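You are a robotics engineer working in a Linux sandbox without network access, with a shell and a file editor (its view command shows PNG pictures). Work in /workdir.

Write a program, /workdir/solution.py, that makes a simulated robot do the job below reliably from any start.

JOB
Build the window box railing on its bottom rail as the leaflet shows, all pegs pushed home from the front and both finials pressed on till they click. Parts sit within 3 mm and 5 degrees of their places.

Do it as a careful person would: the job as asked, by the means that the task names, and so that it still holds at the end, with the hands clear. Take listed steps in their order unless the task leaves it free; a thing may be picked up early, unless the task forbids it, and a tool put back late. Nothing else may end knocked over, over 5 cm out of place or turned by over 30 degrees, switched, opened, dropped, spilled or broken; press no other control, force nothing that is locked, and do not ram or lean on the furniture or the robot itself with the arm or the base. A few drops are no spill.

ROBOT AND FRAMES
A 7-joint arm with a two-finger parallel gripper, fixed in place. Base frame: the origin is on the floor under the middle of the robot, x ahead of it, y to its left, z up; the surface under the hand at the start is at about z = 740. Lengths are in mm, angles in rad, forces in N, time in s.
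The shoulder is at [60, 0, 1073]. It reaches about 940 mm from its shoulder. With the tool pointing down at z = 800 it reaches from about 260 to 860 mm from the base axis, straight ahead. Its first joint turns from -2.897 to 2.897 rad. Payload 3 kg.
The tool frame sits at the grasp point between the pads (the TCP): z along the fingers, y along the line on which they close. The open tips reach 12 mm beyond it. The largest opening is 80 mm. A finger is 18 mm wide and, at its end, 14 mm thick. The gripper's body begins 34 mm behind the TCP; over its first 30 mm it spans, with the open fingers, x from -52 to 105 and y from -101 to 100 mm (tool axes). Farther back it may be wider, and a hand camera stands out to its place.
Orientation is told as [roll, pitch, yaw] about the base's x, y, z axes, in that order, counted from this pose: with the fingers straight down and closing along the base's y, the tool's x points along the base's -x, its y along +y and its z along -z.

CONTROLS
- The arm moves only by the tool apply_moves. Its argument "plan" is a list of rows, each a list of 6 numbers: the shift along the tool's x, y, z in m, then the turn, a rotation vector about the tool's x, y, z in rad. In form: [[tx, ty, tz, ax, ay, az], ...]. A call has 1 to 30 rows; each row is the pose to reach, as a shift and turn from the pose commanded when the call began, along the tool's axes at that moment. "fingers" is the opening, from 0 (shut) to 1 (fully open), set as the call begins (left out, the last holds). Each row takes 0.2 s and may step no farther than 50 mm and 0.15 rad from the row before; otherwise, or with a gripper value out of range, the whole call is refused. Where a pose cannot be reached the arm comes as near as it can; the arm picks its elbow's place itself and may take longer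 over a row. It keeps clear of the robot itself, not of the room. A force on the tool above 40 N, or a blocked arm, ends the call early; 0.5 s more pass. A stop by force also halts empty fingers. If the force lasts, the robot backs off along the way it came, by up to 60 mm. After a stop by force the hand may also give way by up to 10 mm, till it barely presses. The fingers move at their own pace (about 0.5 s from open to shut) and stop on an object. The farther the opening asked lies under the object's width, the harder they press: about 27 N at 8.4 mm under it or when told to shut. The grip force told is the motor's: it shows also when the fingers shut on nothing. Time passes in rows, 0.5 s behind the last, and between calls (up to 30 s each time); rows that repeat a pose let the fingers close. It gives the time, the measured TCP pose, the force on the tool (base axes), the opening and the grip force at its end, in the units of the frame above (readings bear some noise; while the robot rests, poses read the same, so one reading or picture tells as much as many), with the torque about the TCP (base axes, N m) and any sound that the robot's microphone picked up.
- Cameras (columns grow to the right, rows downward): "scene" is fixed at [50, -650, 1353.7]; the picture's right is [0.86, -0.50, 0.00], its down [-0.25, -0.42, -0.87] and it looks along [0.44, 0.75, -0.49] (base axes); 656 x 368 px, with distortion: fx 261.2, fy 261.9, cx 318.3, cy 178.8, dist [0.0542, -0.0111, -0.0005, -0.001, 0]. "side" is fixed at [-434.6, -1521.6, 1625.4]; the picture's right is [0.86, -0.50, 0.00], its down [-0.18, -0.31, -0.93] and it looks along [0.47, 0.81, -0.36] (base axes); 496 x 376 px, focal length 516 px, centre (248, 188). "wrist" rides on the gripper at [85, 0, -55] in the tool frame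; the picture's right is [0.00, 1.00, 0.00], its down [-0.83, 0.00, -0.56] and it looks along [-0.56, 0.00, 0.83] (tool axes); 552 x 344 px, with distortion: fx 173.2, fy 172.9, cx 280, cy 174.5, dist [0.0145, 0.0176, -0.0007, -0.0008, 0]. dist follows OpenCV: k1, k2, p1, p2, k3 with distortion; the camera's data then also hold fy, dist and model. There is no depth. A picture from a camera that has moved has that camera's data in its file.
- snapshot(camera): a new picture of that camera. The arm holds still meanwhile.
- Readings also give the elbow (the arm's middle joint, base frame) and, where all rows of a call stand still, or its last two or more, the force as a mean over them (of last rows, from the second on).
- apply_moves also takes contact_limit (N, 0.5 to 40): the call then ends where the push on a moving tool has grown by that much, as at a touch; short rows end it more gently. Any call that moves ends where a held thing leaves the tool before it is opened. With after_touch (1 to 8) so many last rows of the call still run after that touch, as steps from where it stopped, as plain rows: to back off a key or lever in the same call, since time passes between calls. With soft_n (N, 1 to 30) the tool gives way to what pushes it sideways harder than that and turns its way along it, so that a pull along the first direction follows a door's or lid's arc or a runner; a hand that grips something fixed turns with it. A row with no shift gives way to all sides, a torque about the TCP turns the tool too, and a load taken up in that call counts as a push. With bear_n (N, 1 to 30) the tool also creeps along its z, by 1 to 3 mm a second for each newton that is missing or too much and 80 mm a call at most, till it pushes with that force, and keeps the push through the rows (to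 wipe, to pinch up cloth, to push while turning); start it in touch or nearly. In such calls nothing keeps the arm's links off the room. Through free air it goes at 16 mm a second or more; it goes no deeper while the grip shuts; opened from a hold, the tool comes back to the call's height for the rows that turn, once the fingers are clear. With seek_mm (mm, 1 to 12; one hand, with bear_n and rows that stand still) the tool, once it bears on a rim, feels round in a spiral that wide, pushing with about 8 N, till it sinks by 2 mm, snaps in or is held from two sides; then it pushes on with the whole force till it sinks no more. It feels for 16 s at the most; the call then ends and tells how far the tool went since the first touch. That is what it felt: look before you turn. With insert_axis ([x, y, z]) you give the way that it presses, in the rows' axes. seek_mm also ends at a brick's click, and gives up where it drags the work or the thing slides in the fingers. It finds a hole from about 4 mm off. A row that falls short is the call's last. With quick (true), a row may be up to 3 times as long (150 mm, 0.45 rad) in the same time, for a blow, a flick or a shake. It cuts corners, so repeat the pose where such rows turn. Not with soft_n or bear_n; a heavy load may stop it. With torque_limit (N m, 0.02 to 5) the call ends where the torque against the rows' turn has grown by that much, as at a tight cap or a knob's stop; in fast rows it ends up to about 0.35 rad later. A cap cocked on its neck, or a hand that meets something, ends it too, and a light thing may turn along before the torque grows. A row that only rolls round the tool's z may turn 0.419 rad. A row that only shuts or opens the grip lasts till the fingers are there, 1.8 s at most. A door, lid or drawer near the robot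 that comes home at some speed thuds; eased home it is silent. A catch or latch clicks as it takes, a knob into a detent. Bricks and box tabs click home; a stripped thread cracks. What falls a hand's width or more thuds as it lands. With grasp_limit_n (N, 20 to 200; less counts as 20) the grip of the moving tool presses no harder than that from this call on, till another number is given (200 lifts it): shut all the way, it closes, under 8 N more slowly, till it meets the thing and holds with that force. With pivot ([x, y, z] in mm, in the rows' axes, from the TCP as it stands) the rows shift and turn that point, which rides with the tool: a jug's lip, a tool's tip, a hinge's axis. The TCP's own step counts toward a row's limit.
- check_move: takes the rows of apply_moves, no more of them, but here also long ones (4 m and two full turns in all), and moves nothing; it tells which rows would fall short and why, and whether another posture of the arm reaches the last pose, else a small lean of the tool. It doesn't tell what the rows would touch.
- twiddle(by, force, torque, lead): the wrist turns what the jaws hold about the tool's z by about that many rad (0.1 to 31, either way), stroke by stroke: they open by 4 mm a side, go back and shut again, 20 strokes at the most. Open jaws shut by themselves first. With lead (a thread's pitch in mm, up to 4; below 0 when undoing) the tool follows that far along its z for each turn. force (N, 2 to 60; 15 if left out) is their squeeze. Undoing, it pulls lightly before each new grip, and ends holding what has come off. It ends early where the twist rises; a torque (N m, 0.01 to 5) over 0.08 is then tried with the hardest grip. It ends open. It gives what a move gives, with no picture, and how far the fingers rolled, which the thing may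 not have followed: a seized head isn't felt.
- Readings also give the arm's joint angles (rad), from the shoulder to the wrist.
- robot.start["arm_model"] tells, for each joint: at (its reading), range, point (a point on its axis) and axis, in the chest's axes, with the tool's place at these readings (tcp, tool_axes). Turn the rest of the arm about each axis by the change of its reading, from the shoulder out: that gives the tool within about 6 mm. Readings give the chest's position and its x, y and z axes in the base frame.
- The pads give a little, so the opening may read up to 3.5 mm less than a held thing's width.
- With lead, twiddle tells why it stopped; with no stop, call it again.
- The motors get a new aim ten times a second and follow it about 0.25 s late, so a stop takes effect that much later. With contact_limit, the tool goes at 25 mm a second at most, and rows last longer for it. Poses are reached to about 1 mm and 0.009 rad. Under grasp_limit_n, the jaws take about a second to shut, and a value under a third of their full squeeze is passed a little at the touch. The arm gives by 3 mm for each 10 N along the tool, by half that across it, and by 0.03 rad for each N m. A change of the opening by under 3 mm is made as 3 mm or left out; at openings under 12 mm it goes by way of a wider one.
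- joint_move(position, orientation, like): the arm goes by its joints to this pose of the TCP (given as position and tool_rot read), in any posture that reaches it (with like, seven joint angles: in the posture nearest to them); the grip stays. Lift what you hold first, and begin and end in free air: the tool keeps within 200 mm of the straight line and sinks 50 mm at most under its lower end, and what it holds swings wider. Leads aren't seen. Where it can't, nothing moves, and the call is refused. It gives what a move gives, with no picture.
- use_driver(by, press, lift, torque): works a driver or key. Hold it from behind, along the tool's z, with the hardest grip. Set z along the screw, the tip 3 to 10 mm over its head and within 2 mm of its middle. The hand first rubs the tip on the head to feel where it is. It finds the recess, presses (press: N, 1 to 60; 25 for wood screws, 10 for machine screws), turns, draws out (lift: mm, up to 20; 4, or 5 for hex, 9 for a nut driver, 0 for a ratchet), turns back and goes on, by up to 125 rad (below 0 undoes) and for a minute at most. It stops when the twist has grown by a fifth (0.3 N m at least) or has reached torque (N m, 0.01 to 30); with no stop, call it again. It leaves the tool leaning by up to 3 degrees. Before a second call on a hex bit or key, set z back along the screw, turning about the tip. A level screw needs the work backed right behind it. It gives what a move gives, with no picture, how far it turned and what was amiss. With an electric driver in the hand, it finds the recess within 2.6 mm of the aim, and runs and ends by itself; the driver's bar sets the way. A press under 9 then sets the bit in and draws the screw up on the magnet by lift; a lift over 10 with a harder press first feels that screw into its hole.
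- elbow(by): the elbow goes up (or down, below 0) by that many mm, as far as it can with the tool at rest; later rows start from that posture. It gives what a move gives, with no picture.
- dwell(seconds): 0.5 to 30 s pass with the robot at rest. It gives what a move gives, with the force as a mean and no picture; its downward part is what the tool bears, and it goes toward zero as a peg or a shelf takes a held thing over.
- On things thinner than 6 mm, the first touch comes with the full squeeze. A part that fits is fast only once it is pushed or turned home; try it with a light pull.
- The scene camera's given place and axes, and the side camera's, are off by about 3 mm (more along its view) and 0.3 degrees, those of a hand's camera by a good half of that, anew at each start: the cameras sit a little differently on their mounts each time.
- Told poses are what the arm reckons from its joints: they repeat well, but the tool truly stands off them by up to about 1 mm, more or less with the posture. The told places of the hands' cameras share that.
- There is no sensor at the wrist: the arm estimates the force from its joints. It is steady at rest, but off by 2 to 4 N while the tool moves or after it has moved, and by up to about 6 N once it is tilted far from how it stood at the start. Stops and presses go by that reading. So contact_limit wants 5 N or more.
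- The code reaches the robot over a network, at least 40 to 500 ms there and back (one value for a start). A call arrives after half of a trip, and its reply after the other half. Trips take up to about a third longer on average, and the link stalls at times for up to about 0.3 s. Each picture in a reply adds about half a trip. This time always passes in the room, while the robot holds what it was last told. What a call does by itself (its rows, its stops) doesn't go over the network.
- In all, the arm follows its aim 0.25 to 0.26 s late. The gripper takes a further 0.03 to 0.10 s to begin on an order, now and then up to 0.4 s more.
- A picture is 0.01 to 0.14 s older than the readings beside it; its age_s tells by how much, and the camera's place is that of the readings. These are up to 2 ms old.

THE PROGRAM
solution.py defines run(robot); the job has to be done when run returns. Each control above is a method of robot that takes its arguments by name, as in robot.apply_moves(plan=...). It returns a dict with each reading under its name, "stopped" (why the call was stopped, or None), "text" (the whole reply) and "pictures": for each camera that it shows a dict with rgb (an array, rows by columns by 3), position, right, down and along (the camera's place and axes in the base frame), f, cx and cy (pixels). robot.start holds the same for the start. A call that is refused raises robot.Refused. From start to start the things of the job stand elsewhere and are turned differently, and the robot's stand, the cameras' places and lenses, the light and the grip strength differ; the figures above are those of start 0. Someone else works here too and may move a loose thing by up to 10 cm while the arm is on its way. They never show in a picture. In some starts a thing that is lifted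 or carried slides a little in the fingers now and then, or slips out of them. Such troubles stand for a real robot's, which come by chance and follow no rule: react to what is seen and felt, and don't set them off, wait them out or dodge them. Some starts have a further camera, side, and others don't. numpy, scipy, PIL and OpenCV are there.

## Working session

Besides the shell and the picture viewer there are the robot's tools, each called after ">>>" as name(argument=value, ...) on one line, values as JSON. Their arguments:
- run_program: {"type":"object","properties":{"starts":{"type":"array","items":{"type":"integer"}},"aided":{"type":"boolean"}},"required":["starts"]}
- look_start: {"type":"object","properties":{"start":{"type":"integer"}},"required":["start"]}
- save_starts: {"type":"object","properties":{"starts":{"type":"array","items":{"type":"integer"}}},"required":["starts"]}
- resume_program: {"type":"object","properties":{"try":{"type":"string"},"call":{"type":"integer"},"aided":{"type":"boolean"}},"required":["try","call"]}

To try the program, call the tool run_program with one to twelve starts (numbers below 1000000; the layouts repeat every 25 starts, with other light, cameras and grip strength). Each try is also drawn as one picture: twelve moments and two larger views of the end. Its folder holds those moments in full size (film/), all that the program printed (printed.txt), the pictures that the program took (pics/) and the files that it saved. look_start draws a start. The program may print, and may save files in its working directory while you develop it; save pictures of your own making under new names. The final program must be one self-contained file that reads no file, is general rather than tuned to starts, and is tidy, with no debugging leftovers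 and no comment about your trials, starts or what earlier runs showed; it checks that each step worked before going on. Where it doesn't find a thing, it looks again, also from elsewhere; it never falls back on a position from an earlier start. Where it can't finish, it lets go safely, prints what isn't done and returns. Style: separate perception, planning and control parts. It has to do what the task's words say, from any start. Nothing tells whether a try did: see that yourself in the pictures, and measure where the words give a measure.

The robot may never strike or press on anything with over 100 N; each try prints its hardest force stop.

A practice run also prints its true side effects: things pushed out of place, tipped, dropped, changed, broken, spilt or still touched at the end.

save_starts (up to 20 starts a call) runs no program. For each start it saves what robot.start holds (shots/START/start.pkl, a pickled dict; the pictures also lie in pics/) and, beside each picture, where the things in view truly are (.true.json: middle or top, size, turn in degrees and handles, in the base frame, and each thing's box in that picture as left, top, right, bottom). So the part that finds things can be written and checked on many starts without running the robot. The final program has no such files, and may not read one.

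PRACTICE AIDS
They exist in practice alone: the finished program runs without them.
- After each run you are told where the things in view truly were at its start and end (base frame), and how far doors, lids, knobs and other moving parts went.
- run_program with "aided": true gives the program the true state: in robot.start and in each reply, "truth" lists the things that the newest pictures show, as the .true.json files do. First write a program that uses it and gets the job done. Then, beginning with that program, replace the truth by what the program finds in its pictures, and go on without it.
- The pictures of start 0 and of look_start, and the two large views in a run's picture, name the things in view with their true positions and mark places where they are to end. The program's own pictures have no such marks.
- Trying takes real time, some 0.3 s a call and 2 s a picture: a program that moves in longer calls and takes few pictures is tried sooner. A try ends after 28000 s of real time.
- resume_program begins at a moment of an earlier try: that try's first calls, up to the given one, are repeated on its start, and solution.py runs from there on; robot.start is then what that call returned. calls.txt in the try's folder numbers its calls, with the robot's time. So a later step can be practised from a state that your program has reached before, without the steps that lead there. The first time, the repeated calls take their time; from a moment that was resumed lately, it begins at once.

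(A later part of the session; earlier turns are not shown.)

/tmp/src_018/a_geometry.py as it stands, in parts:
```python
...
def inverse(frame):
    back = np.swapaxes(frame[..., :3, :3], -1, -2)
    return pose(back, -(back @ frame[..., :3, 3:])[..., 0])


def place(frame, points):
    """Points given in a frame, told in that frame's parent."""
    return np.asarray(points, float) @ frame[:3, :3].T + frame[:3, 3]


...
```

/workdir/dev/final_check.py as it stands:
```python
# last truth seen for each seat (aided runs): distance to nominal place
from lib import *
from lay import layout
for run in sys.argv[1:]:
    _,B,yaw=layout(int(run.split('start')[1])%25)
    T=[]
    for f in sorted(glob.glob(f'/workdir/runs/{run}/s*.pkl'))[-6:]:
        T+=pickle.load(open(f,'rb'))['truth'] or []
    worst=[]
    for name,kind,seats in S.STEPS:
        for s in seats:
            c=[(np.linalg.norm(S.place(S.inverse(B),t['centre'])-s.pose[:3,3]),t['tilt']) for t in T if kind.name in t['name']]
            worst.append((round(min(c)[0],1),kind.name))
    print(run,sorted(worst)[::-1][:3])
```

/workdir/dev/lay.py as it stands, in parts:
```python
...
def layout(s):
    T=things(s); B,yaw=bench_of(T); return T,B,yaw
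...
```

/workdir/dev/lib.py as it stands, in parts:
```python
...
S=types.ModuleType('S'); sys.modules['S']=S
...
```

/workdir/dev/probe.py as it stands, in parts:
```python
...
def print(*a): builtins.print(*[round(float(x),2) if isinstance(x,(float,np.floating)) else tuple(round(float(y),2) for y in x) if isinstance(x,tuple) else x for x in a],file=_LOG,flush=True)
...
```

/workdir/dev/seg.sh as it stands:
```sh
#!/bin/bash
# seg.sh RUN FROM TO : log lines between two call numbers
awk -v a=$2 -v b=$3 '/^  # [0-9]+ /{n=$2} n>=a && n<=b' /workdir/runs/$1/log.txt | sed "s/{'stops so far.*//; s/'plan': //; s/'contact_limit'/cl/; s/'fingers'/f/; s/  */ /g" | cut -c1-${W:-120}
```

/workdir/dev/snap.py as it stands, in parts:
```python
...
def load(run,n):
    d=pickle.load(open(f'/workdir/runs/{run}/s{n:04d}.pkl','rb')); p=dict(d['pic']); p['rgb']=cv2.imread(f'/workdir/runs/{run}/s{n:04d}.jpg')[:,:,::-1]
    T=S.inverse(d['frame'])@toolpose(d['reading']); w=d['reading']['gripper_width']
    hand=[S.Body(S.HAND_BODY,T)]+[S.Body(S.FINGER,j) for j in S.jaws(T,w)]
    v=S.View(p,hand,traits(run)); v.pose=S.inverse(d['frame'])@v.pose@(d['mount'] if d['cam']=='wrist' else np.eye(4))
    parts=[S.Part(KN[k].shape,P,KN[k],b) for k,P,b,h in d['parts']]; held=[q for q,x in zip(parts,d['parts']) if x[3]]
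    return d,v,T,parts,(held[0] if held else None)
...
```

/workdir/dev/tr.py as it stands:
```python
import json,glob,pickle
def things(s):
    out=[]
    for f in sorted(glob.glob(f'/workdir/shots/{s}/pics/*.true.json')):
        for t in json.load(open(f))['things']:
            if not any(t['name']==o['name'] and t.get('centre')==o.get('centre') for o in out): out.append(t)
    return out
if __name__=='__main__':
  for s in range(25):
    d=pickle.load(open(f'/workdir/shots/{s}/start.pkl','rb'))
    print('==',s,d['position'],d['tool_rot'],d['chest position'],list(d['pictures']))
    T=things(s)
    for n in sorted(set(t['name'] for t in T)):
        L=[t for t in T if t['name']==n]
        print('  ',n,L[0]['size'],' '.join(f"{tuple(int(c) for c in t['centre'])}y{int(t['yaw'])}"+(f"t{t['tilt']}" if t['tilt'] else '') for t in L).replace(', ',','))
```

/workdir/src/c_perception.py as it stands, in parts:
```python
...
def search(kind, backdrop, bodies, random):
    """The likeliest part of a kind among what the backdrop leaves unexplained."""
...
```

```bash
cd /workdir; cat src/a_geometry.py
```

```text
"""Build the window box railing on its bottom rail, in the order of the leaflet.

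The file has five parts: geometry (poses and solids), models (the kit, the bench and the
hand), perception, planning and control. Lengths are in mm, angles in rad, and a pose is a
4 x 4 matrix.
"""
import itertools
from collections import Counter
from contextlib import contextmanager, suppress
from dataclasses import dataclass, field
from functools import lru_cache

import cv2
import numpy as np
from scipy import linalg, ndimage
from scipy.sparse.csgraph import dijkstra
from scipy.spatial.transform import Rotation

# ======================================================================================
# GEOMETRY
# ======================================================================================

X, Y, Z = np.eye(3)
DEG = np.pi / 180


def unit(v):
    v = np.asarray(v, float)
    return v / np.maximum(np.linalg.norm(v, axis=-1, keepdims=True), 1e-12)


def cross(a, b):
    return np.stack([a[..., 1] * b[..., 2] - a[..., 2] * b[..., 1],
                     a[..., 2] * b[..., 0] - a[..., 0] * b[..., 2],
                     a[..., 0] * b[..., 1] - a[..., 1] * b[..., 0]], -1)


def pose(rotation=np.eye(3), position=(0, 0, 0)):
    """A pose, or a stack of poses, from rotation matrices and positions."""
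    rotation, position = np.asarray(rotation, float), np.asarray(position, float)
    result = np.zeros(np.broadcast_shapes(rotation.shape[:-2], position.shape[:-1]) + (4, 4))
    result[..., :3, :3], result[..., :3, 3], result[..., 3, 3] = rotation, position, 1
    return result


def shift(x=0.0, y=0.0, z=0.0):
    result = np.eye(4)
    result[:3, 3] = x, y, z
    return result


def turn(rotation_vector):
    return pose(Rotation.from_rotvec(rotation_vector).as_matrix())


def inverse(frame):
    back = np.swapaxes(frame[..., :3, :3], -1, -2)
    return pose(back, -(back @ frame[..., :3, 3:])[..., 0])


def place(frame, points):
    """Points given in a frame, told in that frame's parent."""
    return np.asarray(points, float) @ frame[:3, :3].T + frame[:3, 3]


def from_twist(twist):
    """The pose that six numbers stand for: a shift and a rotation vector."""
    twist = np.asarray(twist, float)
    return pose(Rotation.from_rotvec(twist[..., 3:]).as_matrix(), twist[..., :3])


def to_twist(frame):
    return np.concatenate([frame[..., :3, 3],
                           Rotation.from_matrix(frame[..., :3, :3]).as_rotvec()], -1)


def apart(a, b):
    """Distance and angle between two poses."""
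    twist = to_twist(inverse(a) @ b)
    return np.linalg.norm(twist[..., :3], axis=-1), np.linalg.norm(twist[..., 3:], axis=-1)


def between(a, b, share):
    """The poses that lie the given shares of the straight way from a to b."""
    return a @ from_twist(np.multiply.outer(share, to_twist(inverse(a) @ b)))


def moved(frame, offset):
    """The pose shifted along its parent's axes."""
    return shift(*offset) @ frame


def rectangle(half_x, half_y, z=0.0):
    return np.array([[half_x, -half_y, z], [half_x, half_y, z],
                     [-half_x, half_y, z], [-half_x, -half_y, z]], float)


def circle(radius, z=0.0, corners=16):
    angle = (np.arange(corners) + 0.5) * 2 * np.pi / corners
    radius = radius * np.pi / (corners * np.sin(np.pi / corners))
    return np.c_[radius * np.cos(angle), radius * np.sin(angle), np.full(corners, z)]


OUTLINE, CREASE, RIM = range(3)


def sample_edges(edges):
    """Points along (start, end, ...) edges, with their directions and further data."""
    rows = []
    for start, end, *data in edges:
        length = np.linalg.norm(end - start)
        count = int(np.clip(length / 3.1, 1 if length < 4.5 else 4, 6 + length / 9.1))
        rows += [(start + (end - start) * (i + 1) / (count + 1), unit(end - start), *data)
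                 for i in range(count)]
    return [np.array(column) for column in zip(*rows)]


class Loft:
    """A convex solid that joins a stack of rings; its edges may be slightly rounded."""

    def __init__(self, rings, material, at=np.eye(4), rounding=0.0):
        rings = np.array([place(at, ring) for ring in rings])
        levels, corners = rings.shape[:2]
        following = np.roll(rings, -1, 1)
        sides = unit(cross(following[:-1] - rings[:-1], rings[1:] - rings[:-1]))
        axis = at[:3, 2]
        self.material, self.rounding = material, rounding
        self.vertices = rings.reshape(-1, 3)
        self.normals = np.vstack([sides.reshape(-1, 3), -axis, axis])
        anchors = np.vstack([rings[:-1].reshape(-1, 3), rings[0, 0], rings[-1, 0]])
        self.offsets = (self.normals * anchors).sum(1)
        edges = []
        for level, k in itertools.product(range(levels), range(corners)):
            below = sides[level - 1, k] if level else -axis
            above = sides[level, k] if level < levels - 1 else axis
            edges.append((rings[level, k], following[level, k], below, above))
            if level < levels - 1:
                edges.append((rings[level, k], rings[level + 1, k], sides[level, k - 1], above))
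        self.points, self.tangents, self.left, self.right = sample_edges(edges)
        self.bluntness = (self.left * self.right).sum(1)

    def distance(self, points):
        return (points @ self.normals.T - self.offsets).max(1)

    def hit(self, eye, rays):
        """How far along each ray the solid is met; infinite where it is missed."""
        slope = self.normals @ rays.T
        slope[slope == 0] = 1e-12
        reach = (self.offsets - self.normals @ eye)[:, None] / slope
        enter = np.where(slope < 0, reach, 0).max(0)
        leave = np.where(slope > 0, reach, np.inf).min(0)
        return np.where(enter < leave, enter, np.inf)

    def edges(self, eye):
        """Edge samples: points, tangents, outward directions, kinds, and which face the eye."""
        sight = unit(eye - self.points)
        left, right = (sight * self.left).sum(1), (sight * self.right).sum(1)
        outline = (left > 0) != (right > 0)
        near = np.linalg.norm(eye - self.points, axis=1) < 130
        crease = (self.bluntness < np.where(near, 0.85, 0.5)) & (np.minimum(left, right) > 0.2)
        middle, across = unit(self.left + self.right), unit(cross(sight, self.tangents))
        grazed = across * np.sign((across * middle).sum(1, keepdims=True))
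        inward = middle / (middle * self.left).sum(1, keepdims=True)
        points = self.points + self.rounding * (np.where(outline[:, None], grazed, middle) - inward)
        return points, self.tangents, middle, np.where(outline, OUTLINE, CREASE), outline | crease


class Ball:
    """A sphere, with the same methods as a Loft."""

    def __init__(self, radius, centre, material):
        self.radius, self.centre, self.material = radius, np.array(centre, float), material
        self.vertices = self.centre + radius * np.vstack([np.eye(3), -np.eye(3)])

    def distance(self, points):
        return np.linalg.norm(points - self.centre, axis=1) - self.radius

    def hit(self, eye, rays):
        offset = self.centre - eye
        along, square = rays @ offset, (rays * rays).sum(1)
        root = along ** 2 - square * (offset @ offset - self.radius ** 2)
        return np.where((root > 0) & (along > 0), (along - np.sqrt(abs(root))) / square, np.inf)

    def edges(self, eye):
        sight = unit(eye - self.centre)
        sine = min(self.radius / np.linalg.norm(eye - self.centre), 1.0)
        side = unit(cross(sight, np.eye(3)[np.argmin(abs(sight))]))
        ring = unit(circle(1.0, corners=32)) @ np.array([side, cross(sight, side), sight])
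        outward = sine * sight + np.sqrt(1 - sine ** 2) * ring
        return (self.centre + self.radius * outward, cross(sight, ring), outward,
                np.full(len(ring), OUTLINE), np.ones(len(ring), bool))


class Opening:
    """The rim of a hole in a flat face, which looks along the z of its pose."""

    def __init__(self, ring, material, at):
        ring = place(at, ring)
        self.material, self.normal = material, at[:3, 2]
        self.points, self.tangents = sample_edges(zip(ring, np.roll(ring, -1, 0)))

    def edges(self, eye):
        facing = unit(eye - self.points) @ self.normal > 0.3
        return (self.points, self.tangents, cross(self.normal, self.tangents),
                np.full(len(facing), RIM), facing)


def brick(low, high, material, rounding=0.0):
    """A solid box between two corners."""
    half, middle = (np.array(high) - low) / 2, (np.array(high) + low) / 2
    return Loft([rectangle(*half[:2], -half[2]), rectangle(*half)], material, shift(*middle), rounding)


class Shape:
    """What a thing looks like: convex solids, and the openings in their faces."""

    def __init__(self, solids, openings=()):
        self.solids, self.openings = list(solids), list(openings)
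        self.vertices = np.vstack([solid.vertices for solid in self.solids])
        self.bounds = brick(self.vertices.min(0), self.vertices.max(0), None)

    def hit(self, eye, rays):
        """How far along each ray the shape is met, and on which material."""
        depth, material = np.full(len(rays), np.inf), np.zeros(len(rays), int)
        near = np.flatnonzero(np.isfinite(self.bounds.hit(eye, rays)))
        for solid in self.solids if len(near) else ():
            reach = solid.hit(eye, rays[near])
            nearer = reach < depth[near]
            depth[near[nearer]], material[near[nearer]] = reach[nearer], solid.material
        return depth, material

    def edges(self, eye):
        """Edge samples that face the eye: points, tangents, outward ways, kinds, materials."""
        rows = []
        for item in self.solids + self.openings:
            *data, shown = item.edges(eye)
            if item in self.solids:
                for other in self.solids:
                    if other is not item:
                        shown = shown & (other.distance(data[0]) > 0.3)
            rows.append([column[shown] for column in data] + [np.full(shown.sum(), item.material)])
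        return [np.concatenate(column) for column in zip(*rows)]


class Table:
    """For dataclasses whose fields are arrays of one length: they are indexed and joined row by row."""

    def __bool__(self):
        return True

    def __len__(self):
        return len(next(iter(vars(self).values())))

    def __getitem__(self, index):
        return type(self)(*(column[index] for column in vars(self).values()))

    def __add__(self, other):
        return type(self)(*map(np.concatenate, zip(vars(self).values(), vars(other).values())))


@dataclass
class Boxes(Table):
    """Boxes with rounded edges: the pose and half size of each one's core, and a radius round it."""
    poses: np.ndarray
    halves: np.ndarray
    radii: np.ndarray

    @staticmethod
    def between(*corners):
        """Boxes from (low corner, high corner) or (low corner, high corner, radius of the edges)."""
        low, high = (np.array([box[k] for box in corners], float) for k in (0, 1))
        radii = np.array([box[2] if len(box) > 2 else 0.0 for box in corners], float)
        return Boxes(pose(position=(low + high) / 2), (high - low) / 2 - radii[:, None], radii)

    @staticmethod
    def rods(starts, ends, radii):
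        along = unit(ends - starts)
        side = unit(cross(along, np.roll(along, 1, -1) * [1, -1, 1] + [0.3, 0.1, 0.2]))
        halves = np.linalg.norm(ends - starts, axis=-1)[..., None] / 2 * Z
        return Boxes(pose(np.stack([side, cross(along, side), along], -1), (starts + ends) / 2), halves, np.array(radii))

    def at(self, frames):
        """The boxes carried to a pose, or to each of a stack of poses."""
        return Boxes(frames[..., None, :, :] @ self.poses, self.halves, self.radii)

    def extents(self):
        """Half sizes of the upright boxes that hold these."""
        return (abs(self.poses[..., :3, :3]) @ self.halves[..., None])[..., 0] + self.radii[..., None]

    def contain(self, points):
        return np.any([np.linalg.norm(np.maximum(abs(place(inverse(frame), points)) - half, 0), axis=-1) <= radius
                       for frame, half, radius in zip(self.poses, self.halves, self.radii)], 0)

    def clearance(self, others, most=15.0):
        """The least gap, up to most, to some other boxes: one figure for each pose of a stack."""
        poses = self.poses.reshape(-1, *self.poses.shape[-3:])
        halves = np.broadcast_to(self.halves, poses.shape[:2] + (3,))
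        centres, extents = poses[..., :3, 3], self.extents().reshape(halves.shape) + most
        result = np.full(len(poses), most)
        for frame, half, radius, extent in zip(others.poses, others.halves, others.radii, others.extents()):
            stack, box = np.nonzero((abs(centres - frame[:3, 3]) < extents + extent).all(-1))
            if len(stack):
                gaps = separation(inverse(frame) @ poses[stack, box], halves[stack, box], half)
                np.minimum.at(result, stack, gaps - self.radii[box] - radius)
        return result


def separation(poses, halves, half):
    """Gaps between boxes at these poses and one box at the origin, by separating axes."""
    own = poses[:, :3, :3].transpose(0, 2, 1)
    centres = poses[:, None, :3, 3]
    nearest = np.clip(centres, -half, half)
    nearest -= centres + np.clip(((nearest - centres) * own).sum(2), -halves, halves)[:, None] @ own
    crossed = cross(own[:, :, None], np.eye(3)).reshape(-1, 9, 3)
    axes = unit(np.concatenate([np.broadcast_to(np.eye(3), own.shape), own, crossed, nearest], 1) + 1e-7)
    reach = abs(axes) @ half + (abs(axes @ poses[:, :3, :3]) * halves[:, None]).sum(2)
    return (abs((axes * centres).sum(2)) - reach).max(1)
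```

```bash
cd /workdir; sed -n '1,/^def pinches/p' src/b_models.py; sed -n '/^def presses_on_head/,/^class Seat/p' src/b_models.py
```

```text
# ======================================================================================
# MODELS
# The bench frame has its origin on the bench top under the middle of the bottom rail,
# x to the back, y to the left and z up. A part's frame has these axes once it is built in.
# ======================================================================================

OTHER, GREEN, BROWN, TAN, RED, CREAM, BLACK, PAPER, HAND = range(9)

RAIL_HALF_WIDTH, RAIL_HALF_LENGTH, RAIL_BOTTOM, RAIL_TOP = 22.0, 230.0, 18.0, 62.0
POST_YS = (200.0, -200.0)
SLOT_YS = tuple(51.0 * k for k in range(-3, 4))
POST_SHOULDERS, POST_HOLES = (-67.5, 55.5), (-84.5, 70.5)
POST_HEIGHT = RAIL_TOP - POST_SHOULDERS[0]
TOP_RAIL_HEIGHT = POST_HEIGHT + POST_HOLES[1]
BOARD_HEIGHT = RAIL_TOP - 22.0 + 78.0
FINIAL_HEIGHT = POST_HEIGHT + 86.0 + 24.0
PEG_SHOULDER = -12.5
BLOCK_TOP, BLOCK_HOLES = 40.0, ((45.0, -302.0), (45.0, -378.0))
RACK_FLOOR, RACK_TOP = 6.0, 26.0
RACK_SLOTS = tuple(itertools.product((-150.0, -90.0, -30.0, 30.0), (300.0, 370.0)))
CRADLE_YS = tuple(-281.0 - 36.0 * k for k in range(4))
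BENCH_LOW, BENCH_HIGH = np.array([-290.0, -435.0]), np.array([303.0, 560.0])

FACE_FRONT, FACE_BACK = turn(-90 * DEG * Y), turn(90 * DEG * Y)
HALF_TURN = turn(np.pi * Z)
TOOL_DOWN = turn(np.pi * Y)
WIDEST, FINGER_TIP, PAD_GIVE = 80.0, 12.2, 0.7


def both_faces(ring, material, at, half_thickness):
    """The two openings of a hole that runs through a part from front to back."""
    return [Opening(ring, material, at @ side @ FACE_FRONT @ shift(z=half_thickness))
            for side in (np.eye(4), HALF_TURN)]


def bottom_rail_shape():
    solids = [brick((-RAIL_HALF_WIDTH, -RAIL_HALF_LENGTH, RAIL_BOTTOM),
                    (RAIL_HALF_WIDTH, RAIL_HALF_LENGTH, RAIL_TOP), BROWN)]
    solids += [brick((-55, y - 16, 0), (55, y + 16, 30), TAN) for y in (-130, 130)]
    openings = [Opening(rectangle(5.35, 23.5), BROWN, shift(0, y, RAIL_TOP)) for y in SLOT_YS]
    for y in POST_YS:
        openings.append(Opening(rectangle(8.45, 11.5), BROWN, shift(0, y, RAIL_TOP)))
        openings += both_faces(circle(4.4), BROWN, shift(0, y, POST_HEIGHT + POST_HOLES[0]), RAIL_HALF_WIDTH)
    return Shape(solids, openings)


def post_shape():
    low, high = POST_SHOULDERS
    return Shape(
        [brick((-17, -17, low), (17, 17, high), BROWN, 2.1),
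         Loft([rectangle(5, 8, -100.5), rectangle(8, 11, -96.5), rectangle(8, 11, low)], BROWN),
         Loft([rectangle(8, 11, high), rectangle(8, 11, 82), rectangle(5.3, 8.3, 86)], BROWN),
         Loft([circle(4.9, 86), circle(4.9, 97.5), circle(3.2, 100.3)], TAN)],
        [opening for z in POST_HOLES for opening in both_faces(circle(4.5), BROWN, shift(z=z), 8)])


def peg_shape():
    return Shape([Loft([circle(8, -30), circle(8, PEG_SHOULDER)], TAN, FACE_BACK),
                  Loft([circle(4, PEG_SHOULDER), circle(4, 26.5), circle(1.4, 30.5)], TAN, FACE_BACK)])


def board_shape(material, half_cutout):
    """A board with chamfered ends; half_cutout is one side of its motif, from foot to top."""
    motif = [(z, y, 0) for y, z in half_cutout]
    motif += [(z, -y, 0) for y, z in half_cutout[-2:0:-1]]
    return Shape([Loft([rectangle(3.5, 21.5, -78), rectangle(5, 23, -75),
                        rectangle(5, 23, 75), rectangle(2.5, 20.5, 78)], material)],
                 both_faces(np.array(motif[::-1], float), material, np.eye(4), 5))


def top_rail_shape():
    openings = []
    for y in POST_YS:
        openings.append(Opening(rectangle(8.5, 11.5), BROWN, shift(0, y, 15)))
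        openings += both_faces(circle(4.4), BROWN, shift(y=y), RAIL_HALF_WIDTH)
    openings.append(Opening(rectangle(10, 181), BROWN, shift(z=-15) @ TOOL_DOWN))
    return Shape([brick((-RAIL_HALF_WIDTH, -RAIL_HALF_LENGTH, -15),
                        (RAIL_HALF_WIDTH, RAIL_HALF_LENGTH, 15), BROWN)], openings)


def finial_shape():
    return Shape([Ball(17, (0, 0, 7), RED), Loft([circle(14, -24), circle(14, -7)], RED)])


HEART_MOTIF = ((0, 1), (12.3, 16), (12.3, 23), (6.5, 27.5), (0, 22))
FIR_MOTIF = ((0, -4), (2.3, -4), (2.3, 1.5), (13, 1.5), (6, 13), (8.5, 13), (0, 34))

LANDMARKS = [
    bottom_rail_shape(),
    Shape([brick((19, -405, 0), (71, -275, BLOCK_TOP), TAN)],
          [Opening(rectangle(9, 12), TAN, shift(*hole, BLOCK_TOP)) for hole in BLOCK_HOLES]),
    Shape([brick((-190, y - 10, 0), (-120, y + 10, 12), TAN) for y in (-150, 150)]),
    Shape([brick((-170, 265, 0), (50, 405, RACK_TOP), TAN)]),
]
PEG_TRAY = Shape([brick((-97, -405, 0), (-30, -265, 3), BLACK)]
                 + [brick((-66, y - 7, 3), (-38, y + 7, 19), BLACK) for y in CRADLE_YS])
BENCH_TOP = Shape([brick((*BENCH_LOW, -20), (BENCH_HIGH[0], 1500, 0), GREEN)])
NEIGHBOUR = Shape([brick((-30, 488, 0), (BENCH_HIGH[0], 1500, 160), OTHER),
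                   brick((60, 520, 160), (BENCH_HIGH[0], 1500, 340), OTHER)])
FIXTURES = LANDMARKS + [PEG_TRAY, BENCH_TOP, NEIGHBOUR]

HAND_BODY = Shape([brick((-23, -104, -130), (23, 104, -36), HAND)])
FINGER = Shape([Loft([rectangle(9.4, 8.6, -9) + 7.8 * Y, rectangle(9, 7.4, 12) + 6.8 * Y], HAND),
                Loft([rectangle(10.8, 8, -26) + 18.5 * Y, rectangle(9.4, 5, -8) + 12 * Y], HAND),
                Loft([rectangle(10.8, 13, -45) + 13.5 * Y, rectangle(10.8, 8, -24) + 18.5 * Y], HAND)])


FIXED_BOXES = Boxes.between(
    ((*BENCH_LOW, -60), (BENCH_HIGH[0], 1500, 0)),
    ((-RAIL_HALF_WIDTH, -RAIL_HALF_LENGTH, RAIL_BOTTOM), (RAIL_HALF_WIDTH, RAIL_HALF_LENGTH, RAIL_TOP)),
    *(((-55, y - 16, 0), (55, y + 16, 30)) for y in (-130, 130)),
    *(((-190, y - 10, 0), (-120, y + 10, 12)) for y in (-150, 150)),
    ((19, -405, 0), (71, -275, BLOCK_TOP)),
    ((-170, 265, 0), (50, 405, RACK_TOP)),
    ((-97, -405, 0), (-30, -265, 3)),
    *(((-66, y - 7, 0), (-38, y + 7, 19)) for y in CRADLE_YS),
    ((-30, 488, 0), (BENCH_HIGH[0], 1500, 160)), ((50, 500, 0), (BENCH_HIGH[0], 1500, 360)),
    ((335, 100, -700), (1200, 1500, 1500)), ((560, -1500, -700), (1200, 100, 1500)),
    ((-600, -1500, -700), (1200, -620, 60)), ((-600, -1500, 0), (1200, -720, 300)),
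)
UNSEEN_BOXES = Boxes.between(((*BENCH_LOW, 0), (*BENCH_HIGH, 205)), ((200, -300, 0), (320, 320, 275)))

# The robot's own stand, in the chest's frame.
MAST = Boxes.between(((-205, 130, -400), (-125, 210, 600), 40))
FOOT = Boxes.between(((-228, -218, -450), (228, 218, -315), 15), ((-45, -105, -450), (165, 105, 100), 105),
                     ((-85, -145, -145), (205, 145, 145), 145))

CAMERA = shift(85, 0, -55) @ pose(np.array([Y, -unit([0.83, 0, 0.56]), unit([-0.56, 0, 0.83])]).T)
HAND_BOXES = Boxes.between(
    ((-20, -103, -62), (20, 103, -34), 4), ((-32, -103, -100), (32, 103, -58), 8),
    ((-52, -17, -82), (-20, 17, -45)), ((-47, -90, -165), (47, 47, -100), 15),
) + Boxes.between(((-17, -14, -24), (17, 14, 0))).at(CAMERA) + Boxes.rods(
    np.array([[88.0, 0, -76]]), np.array([[35.0, 0, -105]]), [14.0])
FINGER_BOXES = Boxes.between(((-9.2, 0, -8), (9.2, 14, FINGER_TIP), 1), ((-10.6, 0, -38), (10.6, 26.5, -24), 1)) + (
    Boxes.between(((-9.8, -12, -39), (9.8, 0, -1.5), 1)).at(shift(0, 14, FINGER_TIP) @ turn(18 * DEG * X)))
PAD_POINTS = np.mgrid[-7.5:8:3, 0:1, -4:12:3].reshape(3, -1).T


def jaws(tools, opening):
    """The poses of the two fingers, each with its pad's face in its own x-z plane."""
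    out = pose(position=np.multiply.outer(np.divide(opening, 2), Y))
    return tools @ out, tools @ HALF_TURN @ out


def hand_clearance(tools, opening, obstacles, most=15.0):
    return np.min([HAND_BOXES.at(tools).clearance(obstacles, most)]
                  + [FINGER_BOXES.at(jaw).clearance(obstacles, most) for jaw in jaws(tools, opening)], 0)


def turns_about(axis, count):
    return turn(np.outer(np.arange(count) * 2 * np.pi / count, axis))


def slides(axis, farthest):
    return pose(position=np.outer(np.arange(-farthest, farthest + 1, 6), axis))


@dataclass
class Grasps(Table):
    """Ways to put the hand to a part, in the part's frame."""
    tool: np.ndarray
    width: np.ndarray
    cost: np.ndarray


def pinches(boxes, *families, step=10):
def presses_on_head():
    """The shut fingertips set at a slant against a peg's head."""
    tilts = np.arange(10, 51, 10) * DEG
    tools = (turn(np.outer(-tilts, Y))[:, None] @ turns_about(Z, 16) @ TOOL_DOWN).reshape(-1, 4, 4)
    costs = np.repeat(abs(tilts - 0.5), 16) + 1.2 * abs(tools[:, 0, 1])
    return Grasps(touching(tools, (-30, 0, -1.5), X), np.zeros(len(tools)), costs)


def fingertip_attitudes():
    tilts = turn(np.outer(np.arange(5, 66, 15), DEG * Y))
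    return (turns_about(Z, 24)[:, None, None] @ tilts[:, None] @ turns_about(Z, 4) @ TOOL_DOWN).reshape(-1, 4, 4)


def touches_from_above(points):
    """An edge of the shut fingertips set on some points, from all sides."""
    tools = np.concatenate([touching(fingertip_attitudes(), point, -Z) for point in points])
    return Grasps(tools, np.zeros(len(tools)), np.zeros(len(tools)))


def touches_from_behind(point, way):
    """The shut fingertips set square to a level way behind a point; best so that their very ends lead."""
    tools = touching(fingertip_attitudes(), point, -Z)
    tools[:, :2] = touching(tools, point, way)[:, :2]
    tools = tools[(way @ tools[:, :3, 2].T > -0.1) & (abs(way @ tools[:, :3, :2]).min(1) < 0.2)]
    blunt = way @ tools[:, :3, 2].T < 0.3 + 0.25 * abs(way @ tools[:, :3, 1].T)
    return Grasps(tools, np.zeros(len(tools)), 5.0 * blunt)


@dataclass(eq=False)
class Kind:
    """A kind of part in the kit."""
    name: str
    count: int
    shape: Shape
    boxes: Boxes             # its bulk, for keeping clear of it
    symmetries: np.ndarray   # the turns that leave it as it is
    end_for_end: np.ndarray
    lookalikes: list         # series of further changes of pose that leave it looking much the same
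    rests: list              # the attitudes in which it is found on a level top, the steadiest first
    grasps: Grasps = None
    presses: Grasps = None
    rough: Grasps = None


UPSIDE_DOWN, ON_ITS_SIDE = turn(np.pi * X), turn(90 * DEG * X)


def post_kind():
    low, high = POST_SHOULDERS
    boxes = Boxes.between(((-17, -17, low), (17, 17, high)), ((-8, -11, -100.5), (8, 11, 86)),
                          ((-5, -5, 86), (5, 5, 100.5), 2))
    body = np.outer([-52, -34, -16, 0, 14, 28, 36, 44], Z)
    grasps = pinches(boxes, (X, 34, body, (0, 7, 14)), (Y, 34, body, (0, 7, 14)),
                     (X, 16, [74 * Z, -84 * Z], (0, 5)), (Y, 22, [74 * Z, -84 * Z], (0, 5)))
    level = pinches(boxes, (X, 34, np.outer([-50, -20, 10, 38, 92], Z), (0, 7)), step=20).tool
    return Kind("post", 2, post_shape(), boxes, turns_about(Z, 2), shift(z=low + high) @ UPSIDE_DOWN,
                [slides(Z, 30), turns_about(Z, 24)[:12], slides(Z, 6)], [FACE_FRONT, ON_ITS_SIDE, np.eye(4)],
                grasps, presses_from_above(100.5 * Z), rough_pinches(boxes, turns_about(Z, 16)[:8, None] @ level))


def peg_kind():
    boxes = Boxes.between(((-31.5, -8, -8), (PEG_SHOULDER + 1.5, 8, 8), 7.5), ((PEG_SHOULDER, -4, -4), (30.5, 4, 4), 4))
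    grasps = pinches(boxes, (Y, 16, np.outer([-21, -25], X), (0, 3, 5.5, 8)), step=5)
    level = pinches(boxes, (Y, 16, [-21 * X], (5.5, 8)), step=15).tool
    skews = turn(np.outer([-45, -30, -15, 15, 30, 45], DEG * Z))
    return Kind("peg", 4, peg_shape(), boxes, turns_about(X, 36), HALF_TURN, [], [turn(5 * DEG * Y)],
                grasps, presses_on_head(), rough_pinches(boxes, level[:, None] @ skews))


def board_kind(name, count, material, motif):
    boxes = Boxes.between(((-5, -23, -78), (5, 23, 78)))
    grasps = pinches(boxes, (X, 10, [56 * Z, 66 * Z], (0, 4)), (Y, 46, np.outer([66, 45, 0], Z), (0, 9, 13, 17)))
    return Kind(name, count, board_shape(material, motif), boxes, turns_about(Z, 2), UPSIDE_DOWN, [slides(Z, 18)],
                [FACE_FRONT, np.eye(4)], grasps, presses_from_above(78 * Z))


def top_rail_kind():
    boxes = Boxes.between(((-RAIL_HALF_WIDTH, -RAIL_HALF_LENGTH, -15), (RAIL_HALF_WIDTH, RAIL_HALF_LENGTH, 15)))
    grasps = pinches(boxes, (X, 44, np.outer([-24, 0, 24], Y), (0, 6)), step=15)
    return Kind("top rail", 1, top_rail_shape(), boxes, turns_about(Z, 2), UPSIDE_DOWN, [slides(Y, 54)],
                [np.eye(4)], grasps, presses_from_above(15 * Z))


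def finial_kind():
    boxes = Boxes.between(((-17, -17, -10), (17, 17, 24), 17), ((-14, -14, -24), (14, 14, -7), 4))
    return Kind("finial", 2, finial_shape(), boxes, turns_about(Z, 24), UPSIDE_DOWN, [],
                [np.eye(4), turn(85 * DEG * Y)], pinches(boxes, (Y, 34, [7 * Z], (0, 3, 6)), step=5),
                presses_from_above(24 * Z))


def leaflet_kind():
    """The leaflet on its stand: not a part of the kit, but it stands loose on the bench."""
    sheet = shift(-100) @ turn(33 * DEG * Y)
    shape = Shape([Loft([rectangle(2, 212), rectangle(2, 212, 317)], PAPER, sheet), brick((-96, -208, 0), (96, 208, 2), PAPER)])
    boxes = Boxes.between(((-6, -215, 0), (12, 215, 322))).at(sheet) + Boxes.between(
        ((-98, -211, 0), (100, 211, 3)), ((20, -211, 0), (100, 211, 170)))
    return Kind("leaflet", 1, shape, boxes, np.eye(4)[None], np.eye(4), [], [np.eye(4)])


LEAFLET, LEAFLET_PLACE = leaflet_kind(), shift(180)
POST, PEG, TOP_RAIL, FINIAL = post_kind(), peg_kind(), top_rail_kind(), finial_kind()
HEART, FIR = board_kind("heart board", 4, RED, HEART_MOTIF), board_kind("fir board", 3, CREAM, FIR_MOTIF)
KINDS = TOP_RAIL, POST, FINIAL, HEART, FIR, PEG


@dataclass(eq=False)
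class Seat:
```

```bash
cd /workdir; awk 'length>120{print FILENAME":"FNR": "length": "$0}' src/*.py | sed 's/^src\///' | cut -c1-200; cd dev; python final_check.py $(ls ../runs | grep ^018) 2>&1 | tail -14 | cut -c1-200; python -m pyflakes --version 2>&1 | tail -1
```

```text
a_geometry.py:280: 121:         return Boxes(pose(np.stack([side, cross(along, side), along], -1), (starts + ends) / 2), halves, np.array(radii))
b_models.py:301: 128:     shape = Shape([Loft([rectangle(2, 212), rectangle(2, 212, 317)], PAPER, sheet), brick((-96, -208, 0), (96, 208, 2), PAPER)])
c_perception.py:179: 121:     reach, stuff, number = (a.reshape(3, -1) for a in cast(scene, view.eye, np.vstack([rays - step, rays, rays + step])))
c_perception.py:250: 122:     behind, backdrop, _ = cast([other for other in bodies if other is not body] + view.hand, view.eye, view.rays(numbers))
c_perception.py:317: 122:     scores = np.concatenate([backdrop.score(batch, points[::3], materials[::3]) for batch in np.array_split(guesses, 10)])
c_perception.py:330: 124:     depth, material, _ = cast(FIXED + [Body(LEAFLET.shape, LEAFLET_PLACE)] * (margin > 50), eye, spots.reshape(-1, 3) - eye)
c_perception.py:523: 123:                 if self.missing(kind) and self.believable(part := search(kind, backdrop, self.bodies, self.random), views):
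d_planning.py:166: 121:                 joints, solved = self.arm.solve(moved(holds.tool, offset * np.ones(3)) @ shift(z=-back), holds.joints, 5)
d_planning.py:216: 121:         return self.holds(part.kind.grasps, part.kind.symmetries, seat.backed(seat.short), seat.travel, obstacles, among)
d_planning.py:245: 124:                    if all(np.linalg.norm((other.pose - seat.pose)[:2, 3]) > 25 for other in self.parts if other is not part)
d_planning.py:331: 128:         return self.holds(touches_from_above(top_spots(part)), np.eye(4)[None], np.eye(4), stroke, obstacles, least=2.0), stroke
d_planning.py:384: 121:             return with_foresight and (self.clearing(best.part, seat, 2.5) or self.in_good_time(best.part, seat)) or best
d_planning.py:386: 129:                 or cheapest(lambda part: self.clearing(part, seat, 20.0)) or cheapest(lambda part: self.by_station(part, [seat]))
d_planning.py:427: 121:         return self.best_hold(holds[hand_clearance(tools, WIDEST, obstacles, 25.0) > 20], np.zeros(3), obstacles, joints)
d_planning.py:474: 123:         costs = np.where(turns < stride, lengths * np.add.outer(risks, risks) / 2 + np.add.outer(tight, tight) / 4, np.inf)
d_planning.py:484: 123:         for way in unit([Z, 2 * Z - tool[:3, 2], Z - tool[:3, 2], Z - X, Z + X, 0.3 * Z - tool[:3, 2], 0.6 * Z + outward]):
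e_control.py:185: 126:                 postures = planner.route(arm.joints, planner.posture(tool, joints), arm.opening, self.held, self.grip, stride)
e_control.py:471: 132:             if self.scene.doubts(part, views) or (self.scene.confirm(part, views, doubt=1.0) and seat.misfit(part)[0] > HOME + 0.8):
018_start102 [(np.float64(1.4), 'peg'), (np.float64(1.3), 'peg'), (np.float64(1.1), 'peg')]
018_start106 [(np.float64(1.1), 'peg'), (np.float64(1.1), 'peg'), (np.float64(1.1), 'peg')]
018_start107 [(np.float64(1.6), 'peg'), (np.float64(1.4), 'top rail'), (np.float64(1.1), 'peg')]
018_start111 [(np.float64(1.3), 'top rail'), (np.float64(1.3), 'peg'), (np.float64(1.0), 'peg')]
018_start112 [(np.float64(1.1), 'peg'), (np.float64(1.1), 'peg'), (np.float64(1.1), 'peg')]
018_start113 [(np.float64(1.5), 'peg'), (np.float64(1.3), 'top rail'), (np.float64(1.0), 'peg')]
018_start114 [(np.float64(1.5), 'peg'), (np.float64(1.1), 'peg'), (np.float64(1.1), 'peg')]
018_start115 [(np.float64(1.1), 'peg'), (np.float64(1.1), 'peg'), (np.float64(1.1), 'peg')]
018_start116 [(np.float64(1.7), 'peg'), (np.float64(1.4), 'peg'), (np.float64(1.3), 'top rail')]
018_start118 [(np.float64(2.1), 'peg'), (np.float64(1.2), 'peg'), (np.float64(1.2), 'peg')]
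018_start119 [(np.float64(1.6), 'peg'), (np.float64(1.1), 'peg'), (np.float64(1.1), 'peg')]
018_start197 [(np.float64(1.5), 'peg'), (np.float64(1.4), 'top rail'), (np.float64(1.1), 'peg')]
python3.13: No module named pyflakes
```

```bash
cd /workdir/dev; cat final_check.py; cat > q.py <<'E'
from snap import *
from lay import layout
import collections
W=collections.defaultdict(list)
for run in sorted(os.listdir('/workdir/runs')):
    if run[:3] not in ('017','018'): continue
    _,B,yaw=layout(int(run.split('start')[1])%25); y0=np.degrees(np.arctan2(B[1,0],B[0,0]))
    d=pickle.load(open(sorted(glob.glob(f'/workdir/runs/{run}/s[0-9]*.pkl'))[-2],'rb'))
    for t in d['truth']:
        if 'leaflet' in t['name']: continue
        c=S.place(S.inverse(B),t['centre'])
        W[t['name']].append((abs((t['yaw']-y0+90+90)%180-90),t['tilt'],c[0],t['foot_top_z'][1]-t['foot_top_z'][0]))
for k,v in W.items():
    v=np.array(v); print(k,len(v),'yaw max',v[:,0].max(),'tilt max',v[:,1].max(),'x',v[:,2].min().round(1),v[:,2].max().round(1),'height',v[:,3].min(),v[:,3].max())
E
python q.py
```

```text
# last truth seen for each seat (aided runs): distance to nominal place
from lib import *
from lay import layout
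for run in sys.argv[1:]:
    _,B,yaw=layout(int(run.split('start')[1])%25)
    T=[]
    for f in sorted(glob.glob(f'/workdir/runs/{run}/s*.pkl'))[-6:]:
        T+=pickle.load(open(f,'rb'))['truth'] or []
    worst=[]
    for name,kind,seats in S.STEPS:
        for s in seats:
            c=[(np.linalg.norm(S.place(S.inverse(B),t['centre'])-s.pose[:3,3]),t['tilt']) for t in T if kind.name in t['name']]
            worst.append((round(min(c)[0],1),kind.name))
    print(run,sorted(worst)[::-1][:3])
heart board 96 yaw max 0.0 tilt max 0.0 x -0.7 0.6 height 156.0 156.0
fir board 72 yaw max 0.0 tilt max 0.0 x -0.6 0.6 height 156.0 156.0
railing post 48 yaw max 1.0 tilt max 0.0 x -0.5 0.9 height 201.0 201.0
peg 96 yaw max 3.0 tilt max 165.0 x -11.6 -8.0 height 17.0 24.0
top rail 24 yaw max 0.0 tilt max 0.0 x -0.5 1.0 height 30.0 30.0
finial 48 yaw max 85.0 tilt max 0.0 x -0.5 0.9 height 48.0 48.0
```

```bash
cd /workdir/dev; cat > q.py <<'E'
from snap import *
from lay import layout
for run in sorted(os.listdir('/workdir/runs')):
    if run[:3] not in ('017','018'): continue
    _,B,yaw=layout(int(run.split('start')[1])%25)
    d=pickle.load(open(sorted(glob.glob(f'/workdir/runs/{run}/s[0-9]*.pkl'))[-2],'rb'))
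    C=[(t['name'],S.place(S.inverse(B),t['centre'])) for t in d['truth']]
    pg=sorted([c for n,c in C if n=='peg'],key=lambda c:(c[2]>100,-c[1]))
    L=open(f'/workdir/runs/{run}/log.txt').read()
    print(run,yaw,np.round([c[0] for c in pg],1),'rail',[round(c[0],1) for n,c in C if n=='top rail'],'presses',L.count('  pressed'))
E
python q.py; grep -B9 '  pressed' ../runs/018_start118/log.txt | sed "s/{'stops so far.*//" | cut -c1-110 | sed -n '31,42p'
```

```text
017_start1 45 [-9.5 -9.5 -9.5 -8.8] rail [np.float64(0.4)] presses 6
017_start10 0 [-10. -10. -10.  -9.] rail [np.float64(0.0)] presses 5
017_start11 45 [-9.7 -9.7 -9.7 -9.7] rail [np.float64(0.9)] presses 6
017_start22 0 [-10. -10.  -9.  -9.] rail [np.float64(0.0)] presses 6
017_start27 45 [-9.7 -9.7 -9.7 -9. ] rail [np.float64(0.2)] presses 6
017_start3 45 [ -9.7  -9.7 -10.4  -9.7] rail [np.float64(-0.5)] presses 5
017_start39 0 [-10. -10.  -9.  -9.] rail [np.float64(0.0)] presses 5
017_start42 -45 [-9.4 -9.4 -9.4 -8.7] rail [np.float64(0.5)] presses 6
017_start44 45 [-9.8 -9.8 -9.1 -8.4] rail [np.float64(0.1)] presses 7
017_start6 0 [ -9. -10. -10. -10.] rail [np.float64(0.0)] presses 6
017_start7 45 [-9.4 -8.7 -9.4 -8. ] rail [np.float64(0.5)] presses 6
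017_start9 45 [-10.2  -9.5 -10.2  -8.8] rail [np.float64(0.4)] presses 6
018_start102 45 [-10.4  -9.7  -9.7  -9. ] rail [np.float64(0.2)] presses 5
018_start106 0 [-10. -10.  -9.  -9.] rail [np.float64(0.0)] presses 7
018_start107 45 [-9.4 -9.4 -9.4 -8.7] rail [np.float64(0.5)] presses 6
018_start111 45 [-9.7 -9.7 -9.7 -9. ] rail [np.float64(0.9)] presses 6
018_start112 0 [-10. -10.  -9.  -9.] rail [np.float64(0.0)] presses 6
018_start113 45 [-9.3 -9.3 -9.3 -8.6] rail [np.float64(0.6)] presses 6
018_start114 0 [-10. -10.  -9.  -9.] rail [np.float64(0.0)] presses 6
018_start115 0 [-10. -10.  -9.  -9.] rail [np.float64(0.0)] presses 5
018_start116 45 [-10.6  -9.9  -9.9  -8.5] rail [np.float64(0.7)] presses 6
018_start118 45 [-11.6  -9.5  -9.5  -8.8] rail [np.float64(0.4)] presses 7
018_start119 45 [-9.1 -9.1 -9.1 -8.4] rail [np.float64(0.1)] presses 7
018_start197 0 [-10. -10.  -9.  -9.] rail [np.float64(1.0)] presses 7
  confirm peg True [ 0.9  0.1  1.9  0.1  1.4 -0.6] 1.00 0.89 274
  pressed (-0.91, 0.67, 0.01) True
--
  # 483 apply 712.0 {'plan': 2} [ -90.9 -200.1  224.4] F [ 0.  0. -0.] w 0.0   
  # 484 apply 713.0 {'plan': 2} [ -83.5 -199.7  205.8] F [-0. -0. -0.] w 0.0   
  # 485 apply 718.1 {'plan': 26, 'contact_limit': 18} [ -47.9 -200.   204.4] F [-5.  0.  0.] w 0.0  stopped in
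  # 486 apply 720.3 {'plan': 8, 'contact_limit': 30} [ -46.1 -199.9  197.9] F [-5.  0. -0.] w 0.0  stopped in 
  # 487 apply 721.8 {'plan': 5} [ -81.9 -200.   206.7] F [ 1.  1. -0.] w 0.0   
  # 488 apply 723.2 {'plan': 4} [ -99.  -199.4  254.2] F [ 0. -0. -0.] w 0.0   
  # 489 apply 724.1 {'plan': 1, 'fingers': 0.5} [ -99.  -199.4  254.2] F [ 0. -0. -0.] w 40.0   
  # 490 snap
  confirm peg True [ 0.6 -1.1  0.9 -0.1  1.2  0.5] 1.00 0.89 276
```

```bash
cd /workdir/dev; W=125 ./seg.sh 018_start118 99 128 | grep -v joint | cut -c1-125; grep -h 'inspected' ../runs/018_start118/log.txt | cut -c1-300; for r in ../runs/01[78]_*; do grep -h "contact_limit': 30}" $r/log.txt | head -1 | sed 's/.*30} \[ *\([-0-9.]*\) *\([-0-9.]*\) *\([-0-9.]*\) *\].*/\1,\3/' ; done | tr '\n' ' '
```

```text
 # 99 snap
 grip [ 0. -0. 0. 0. -0. 0.] 0.82 0.49 2074
 # 100 apply 178.7 {1} [-81.2 196.9 49.9] F [ 2. -0. 1.] w 15.0 
 # 101 apply 181.0 {9, cl: 8.0} [-53.9 197.2 49.9] F [ 1. -2. 0.] w 15.0 
 inserted 0.0 calls 2
 # 102 apply 182.0 {1, f: 0.37} [-54. 197.2 50. ] F [ 1. -1. 0.] w 30.0 
 # 103 apply 183.5 {5} [-67.4 173.2 91.2] F [ 1. -0. -1.] w 30.0 
 # 104 snap
 confirm peg True [ 0.5 -0.5 -0.7 -0. -1.5 2.5] 0.99 0.93 703
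 # 105 apply 184.7 {1, f: 0.0} [-67.1 173.1 91.2] F [ 1. -0. -1.] w 0.0 
 # 106 apply 186.1 {3} [-118.1 172.9 143.1] F [ 1. 0. -1.] w 0.0 
 # 108 apply 189.1 {4} [-95.2 189.4 64.7] F [-1. -0. 0.] w 0.0 
 # 109 apply 190.1 {2} [-88.3 195.6 47.2] F [ 0. -0. 0.] w 0.0 
 # 110 apply 192.9 {25, cl: 18} [-75.7 195.6 46.8] F [ 2. -1. -0.] w 0.0 stopped in row 11: 
 # 111 apply 196.3 {19, cl: 30} [-61. 196.1 47.4] F [ 1. -0. -1.] w 0.0 stopped in row 14: 
 # 112 apply 197.7 {4} [-88.7 196.2 47.3] F [ 1. -0. 0.] w 0.0 
 # 113 apply 199.0 {4} [-105.7 180.1 91.2] F [ 0. -1. 0.] w 0.0 
 # 114 apply 200.0 {1, f: 0.5} [-105.5 180. 91.2] F [ 0. -0. 0.] w 40.0 
 # 115 snap
 confirm peg True [ 0.5 0.5 0.2 0. -0.7 -0.9] 1.00 0.79 531
 pressed (1.43, 0.48, 0.05) True
move Transfer peg [-62, -317, 21] [-10, -200, 45] 1.84 t 200.0
 # 116 apply 204.9 {1, f: 0.29} [-105.5 180. 91.2] F [ 0. -0. -0.] w 24.0 
 # 117 apply 206.6 {4} [-119.9 166.4 209. ] F [-0. 0. -0.] w 24.0 
 # 120 apply 211.7 {8} [ -92.6 -297.3 75.4] F [-1. -1. 1.] w 24.0 
 # 121 snap
 confirm peg True [ 0.2 -0.2 -0.9 0.1 -0.1 0.1] 1.00 0.81 1028
 # 122 apply 213.1 {3} [ -88.7 -305.9 51.3] F [-1. -1. 1.] w 24.0 
 # 123 apply 215.4 {9, cl: 8.0} [ -85.2 -314.5 28.5] F [-0. -1. 1.] w 24.0 
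 # 124 apply 216.4 {1, f: 0.0} [ -85.1 -314.6 28.5] F [-0. -1. 1.] w 14.7 
 # 125 apply 217.9 {5} [ -84.7 -315.1 68.8] F [-1. -1. 0.] w 14.7 
 # 126 snap
 grip [-0. 0. 0. -0. -0. -0.] 0.77 0.45 1920
inspected [('pos', 0.1, 1.5, 1.0), ('peg', 1.6, 0.4, 1.4), ('hea', -1.5, 0.9, 3.4), ('hea', -1.4, 0.7, 2.3), ('fir', -1.4, 0.6, 0.4), ('fir', -1.7, 0.7, 0.3), ('fir', -1.8, 0.6, 0.4)] 15
inspected [('pos', -0.1, 2.0, 1.0), ('peg', 1.6, 0.7, 1.0), ('hea', -1.7, 0.9, 5.0), ('hea', -1.3, 1.2, 3.4), ('hea', -1.1, 1.3, 4.4), ('hea', -1.8, 1.0, 1.6), ('fir', -1.6, 0.8, 0.6), ('fir', -2.0, 1.0, 0.4), ('fir', -2.0, 0.9, 0.3), ('peg', -1.3, 0.9, 1.2), ('peg', -1.4, 0.7, 1.3)] 16
-55.4,48.2 -56.5,48.4 -56.6,49.1 -55.1,48.1 -56.1,51.1 -56.4,47.5 -56.4,47.8 -55.2,48.6 -55.9,47. -57.,48.6 -56.1,48.7 -57.2,48.9 -55.4,48.2 -57.3,47. -55.1,48.7 -57.4,48.6 -55.6,49.2 -55.2,47.2 -51.4,47.9 -55.1,49.1 -60.1,47.9 -61.,47.4 -55.7,47.6 -56.4,48.4 
```

```bash
cd /workdir/dev; cat > q.py <<'E'
import re,glob,numpy as np
A=[]
for f in sorted(glob.glob('/workdir/runs/01[78]_*/log.txt')):
    L=open(f).read().split('\n'); P=lambda l:np.array(re.search(r'\} \[([^\]]*)\]',l)[1].split(),float)
    for i,l in enumerate(L):
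        if "'contact_limit': 30}" in l and "'contact_limit': 18}" in L[i-1]:
            A.append((*(P(l)-P(L[i-1])),P(l)[2]>100,P(l)[0]))
A=np.array(A); np.set_printoptions(linewidth=200,suppress=True,precision=1)
for up in (0,1):
    a=A[A[:,3]==up]; print('upper' if up else 'lower','dx',np.sort(a[:,0])); print(' dz',np.sort(a[:,2])[[0,1,2,3,4,5,-1]],'dy',np.sort(abs(a[:,1]))[-4:])
E
python q.py; grep -h "hardest" ../runs/01[78]_*/log.txt | sed 's/.*hardest at \([0-9]*\).*/\1/' | sort -n | uniq | tail -3
```

```text
lower dx [ 0.   0.1  0.7  1.1  1.9  6.2  6.5  6.6  6.8  6.9  6.9  6.9  7.   7.   7.1  7.1  7.4  7.4  7.6  7.7  7.7  7.8  7.8  8.1  8.1  8.2  8.4  8.7  8.8  8.9  8.9  9.1  9.1 11.4 12.  12.  12.9 13.  14.1
 14.7 15.1 15.7 17.4 18.4 18.7 19.7 19.9 20.5 20.5 21.6]
 dz [-2.7 -1.8 -1.5 -0.8 -0.6 -0.5  2.8] dy [1.2 1.2 1.8 3.8]
upper dx [0.1 0.2 0.3 0.3 0.3 0.3 0.3 0.4 0.4 0.4 0.4 0.4 0.4 0.5 0.5 0.5 0.5 0.6 0.6 0.6 0.6 0.6 0.6 0.6 0.7 0.7 0.8 0.8 0.8 0.9 0.9 0.9 1.  1.  1.  1.  1.  1.1 1.3 1.4 1.5 1.5 1.7 1.8 1.9 2.  2.1 2.1 2.3]
 dz [-7.7 -6.8 -6.5 -5.9 -5.9 -5.6  0.6] dy [4.1 4.4 5.5 5.9]
41
42
47
```

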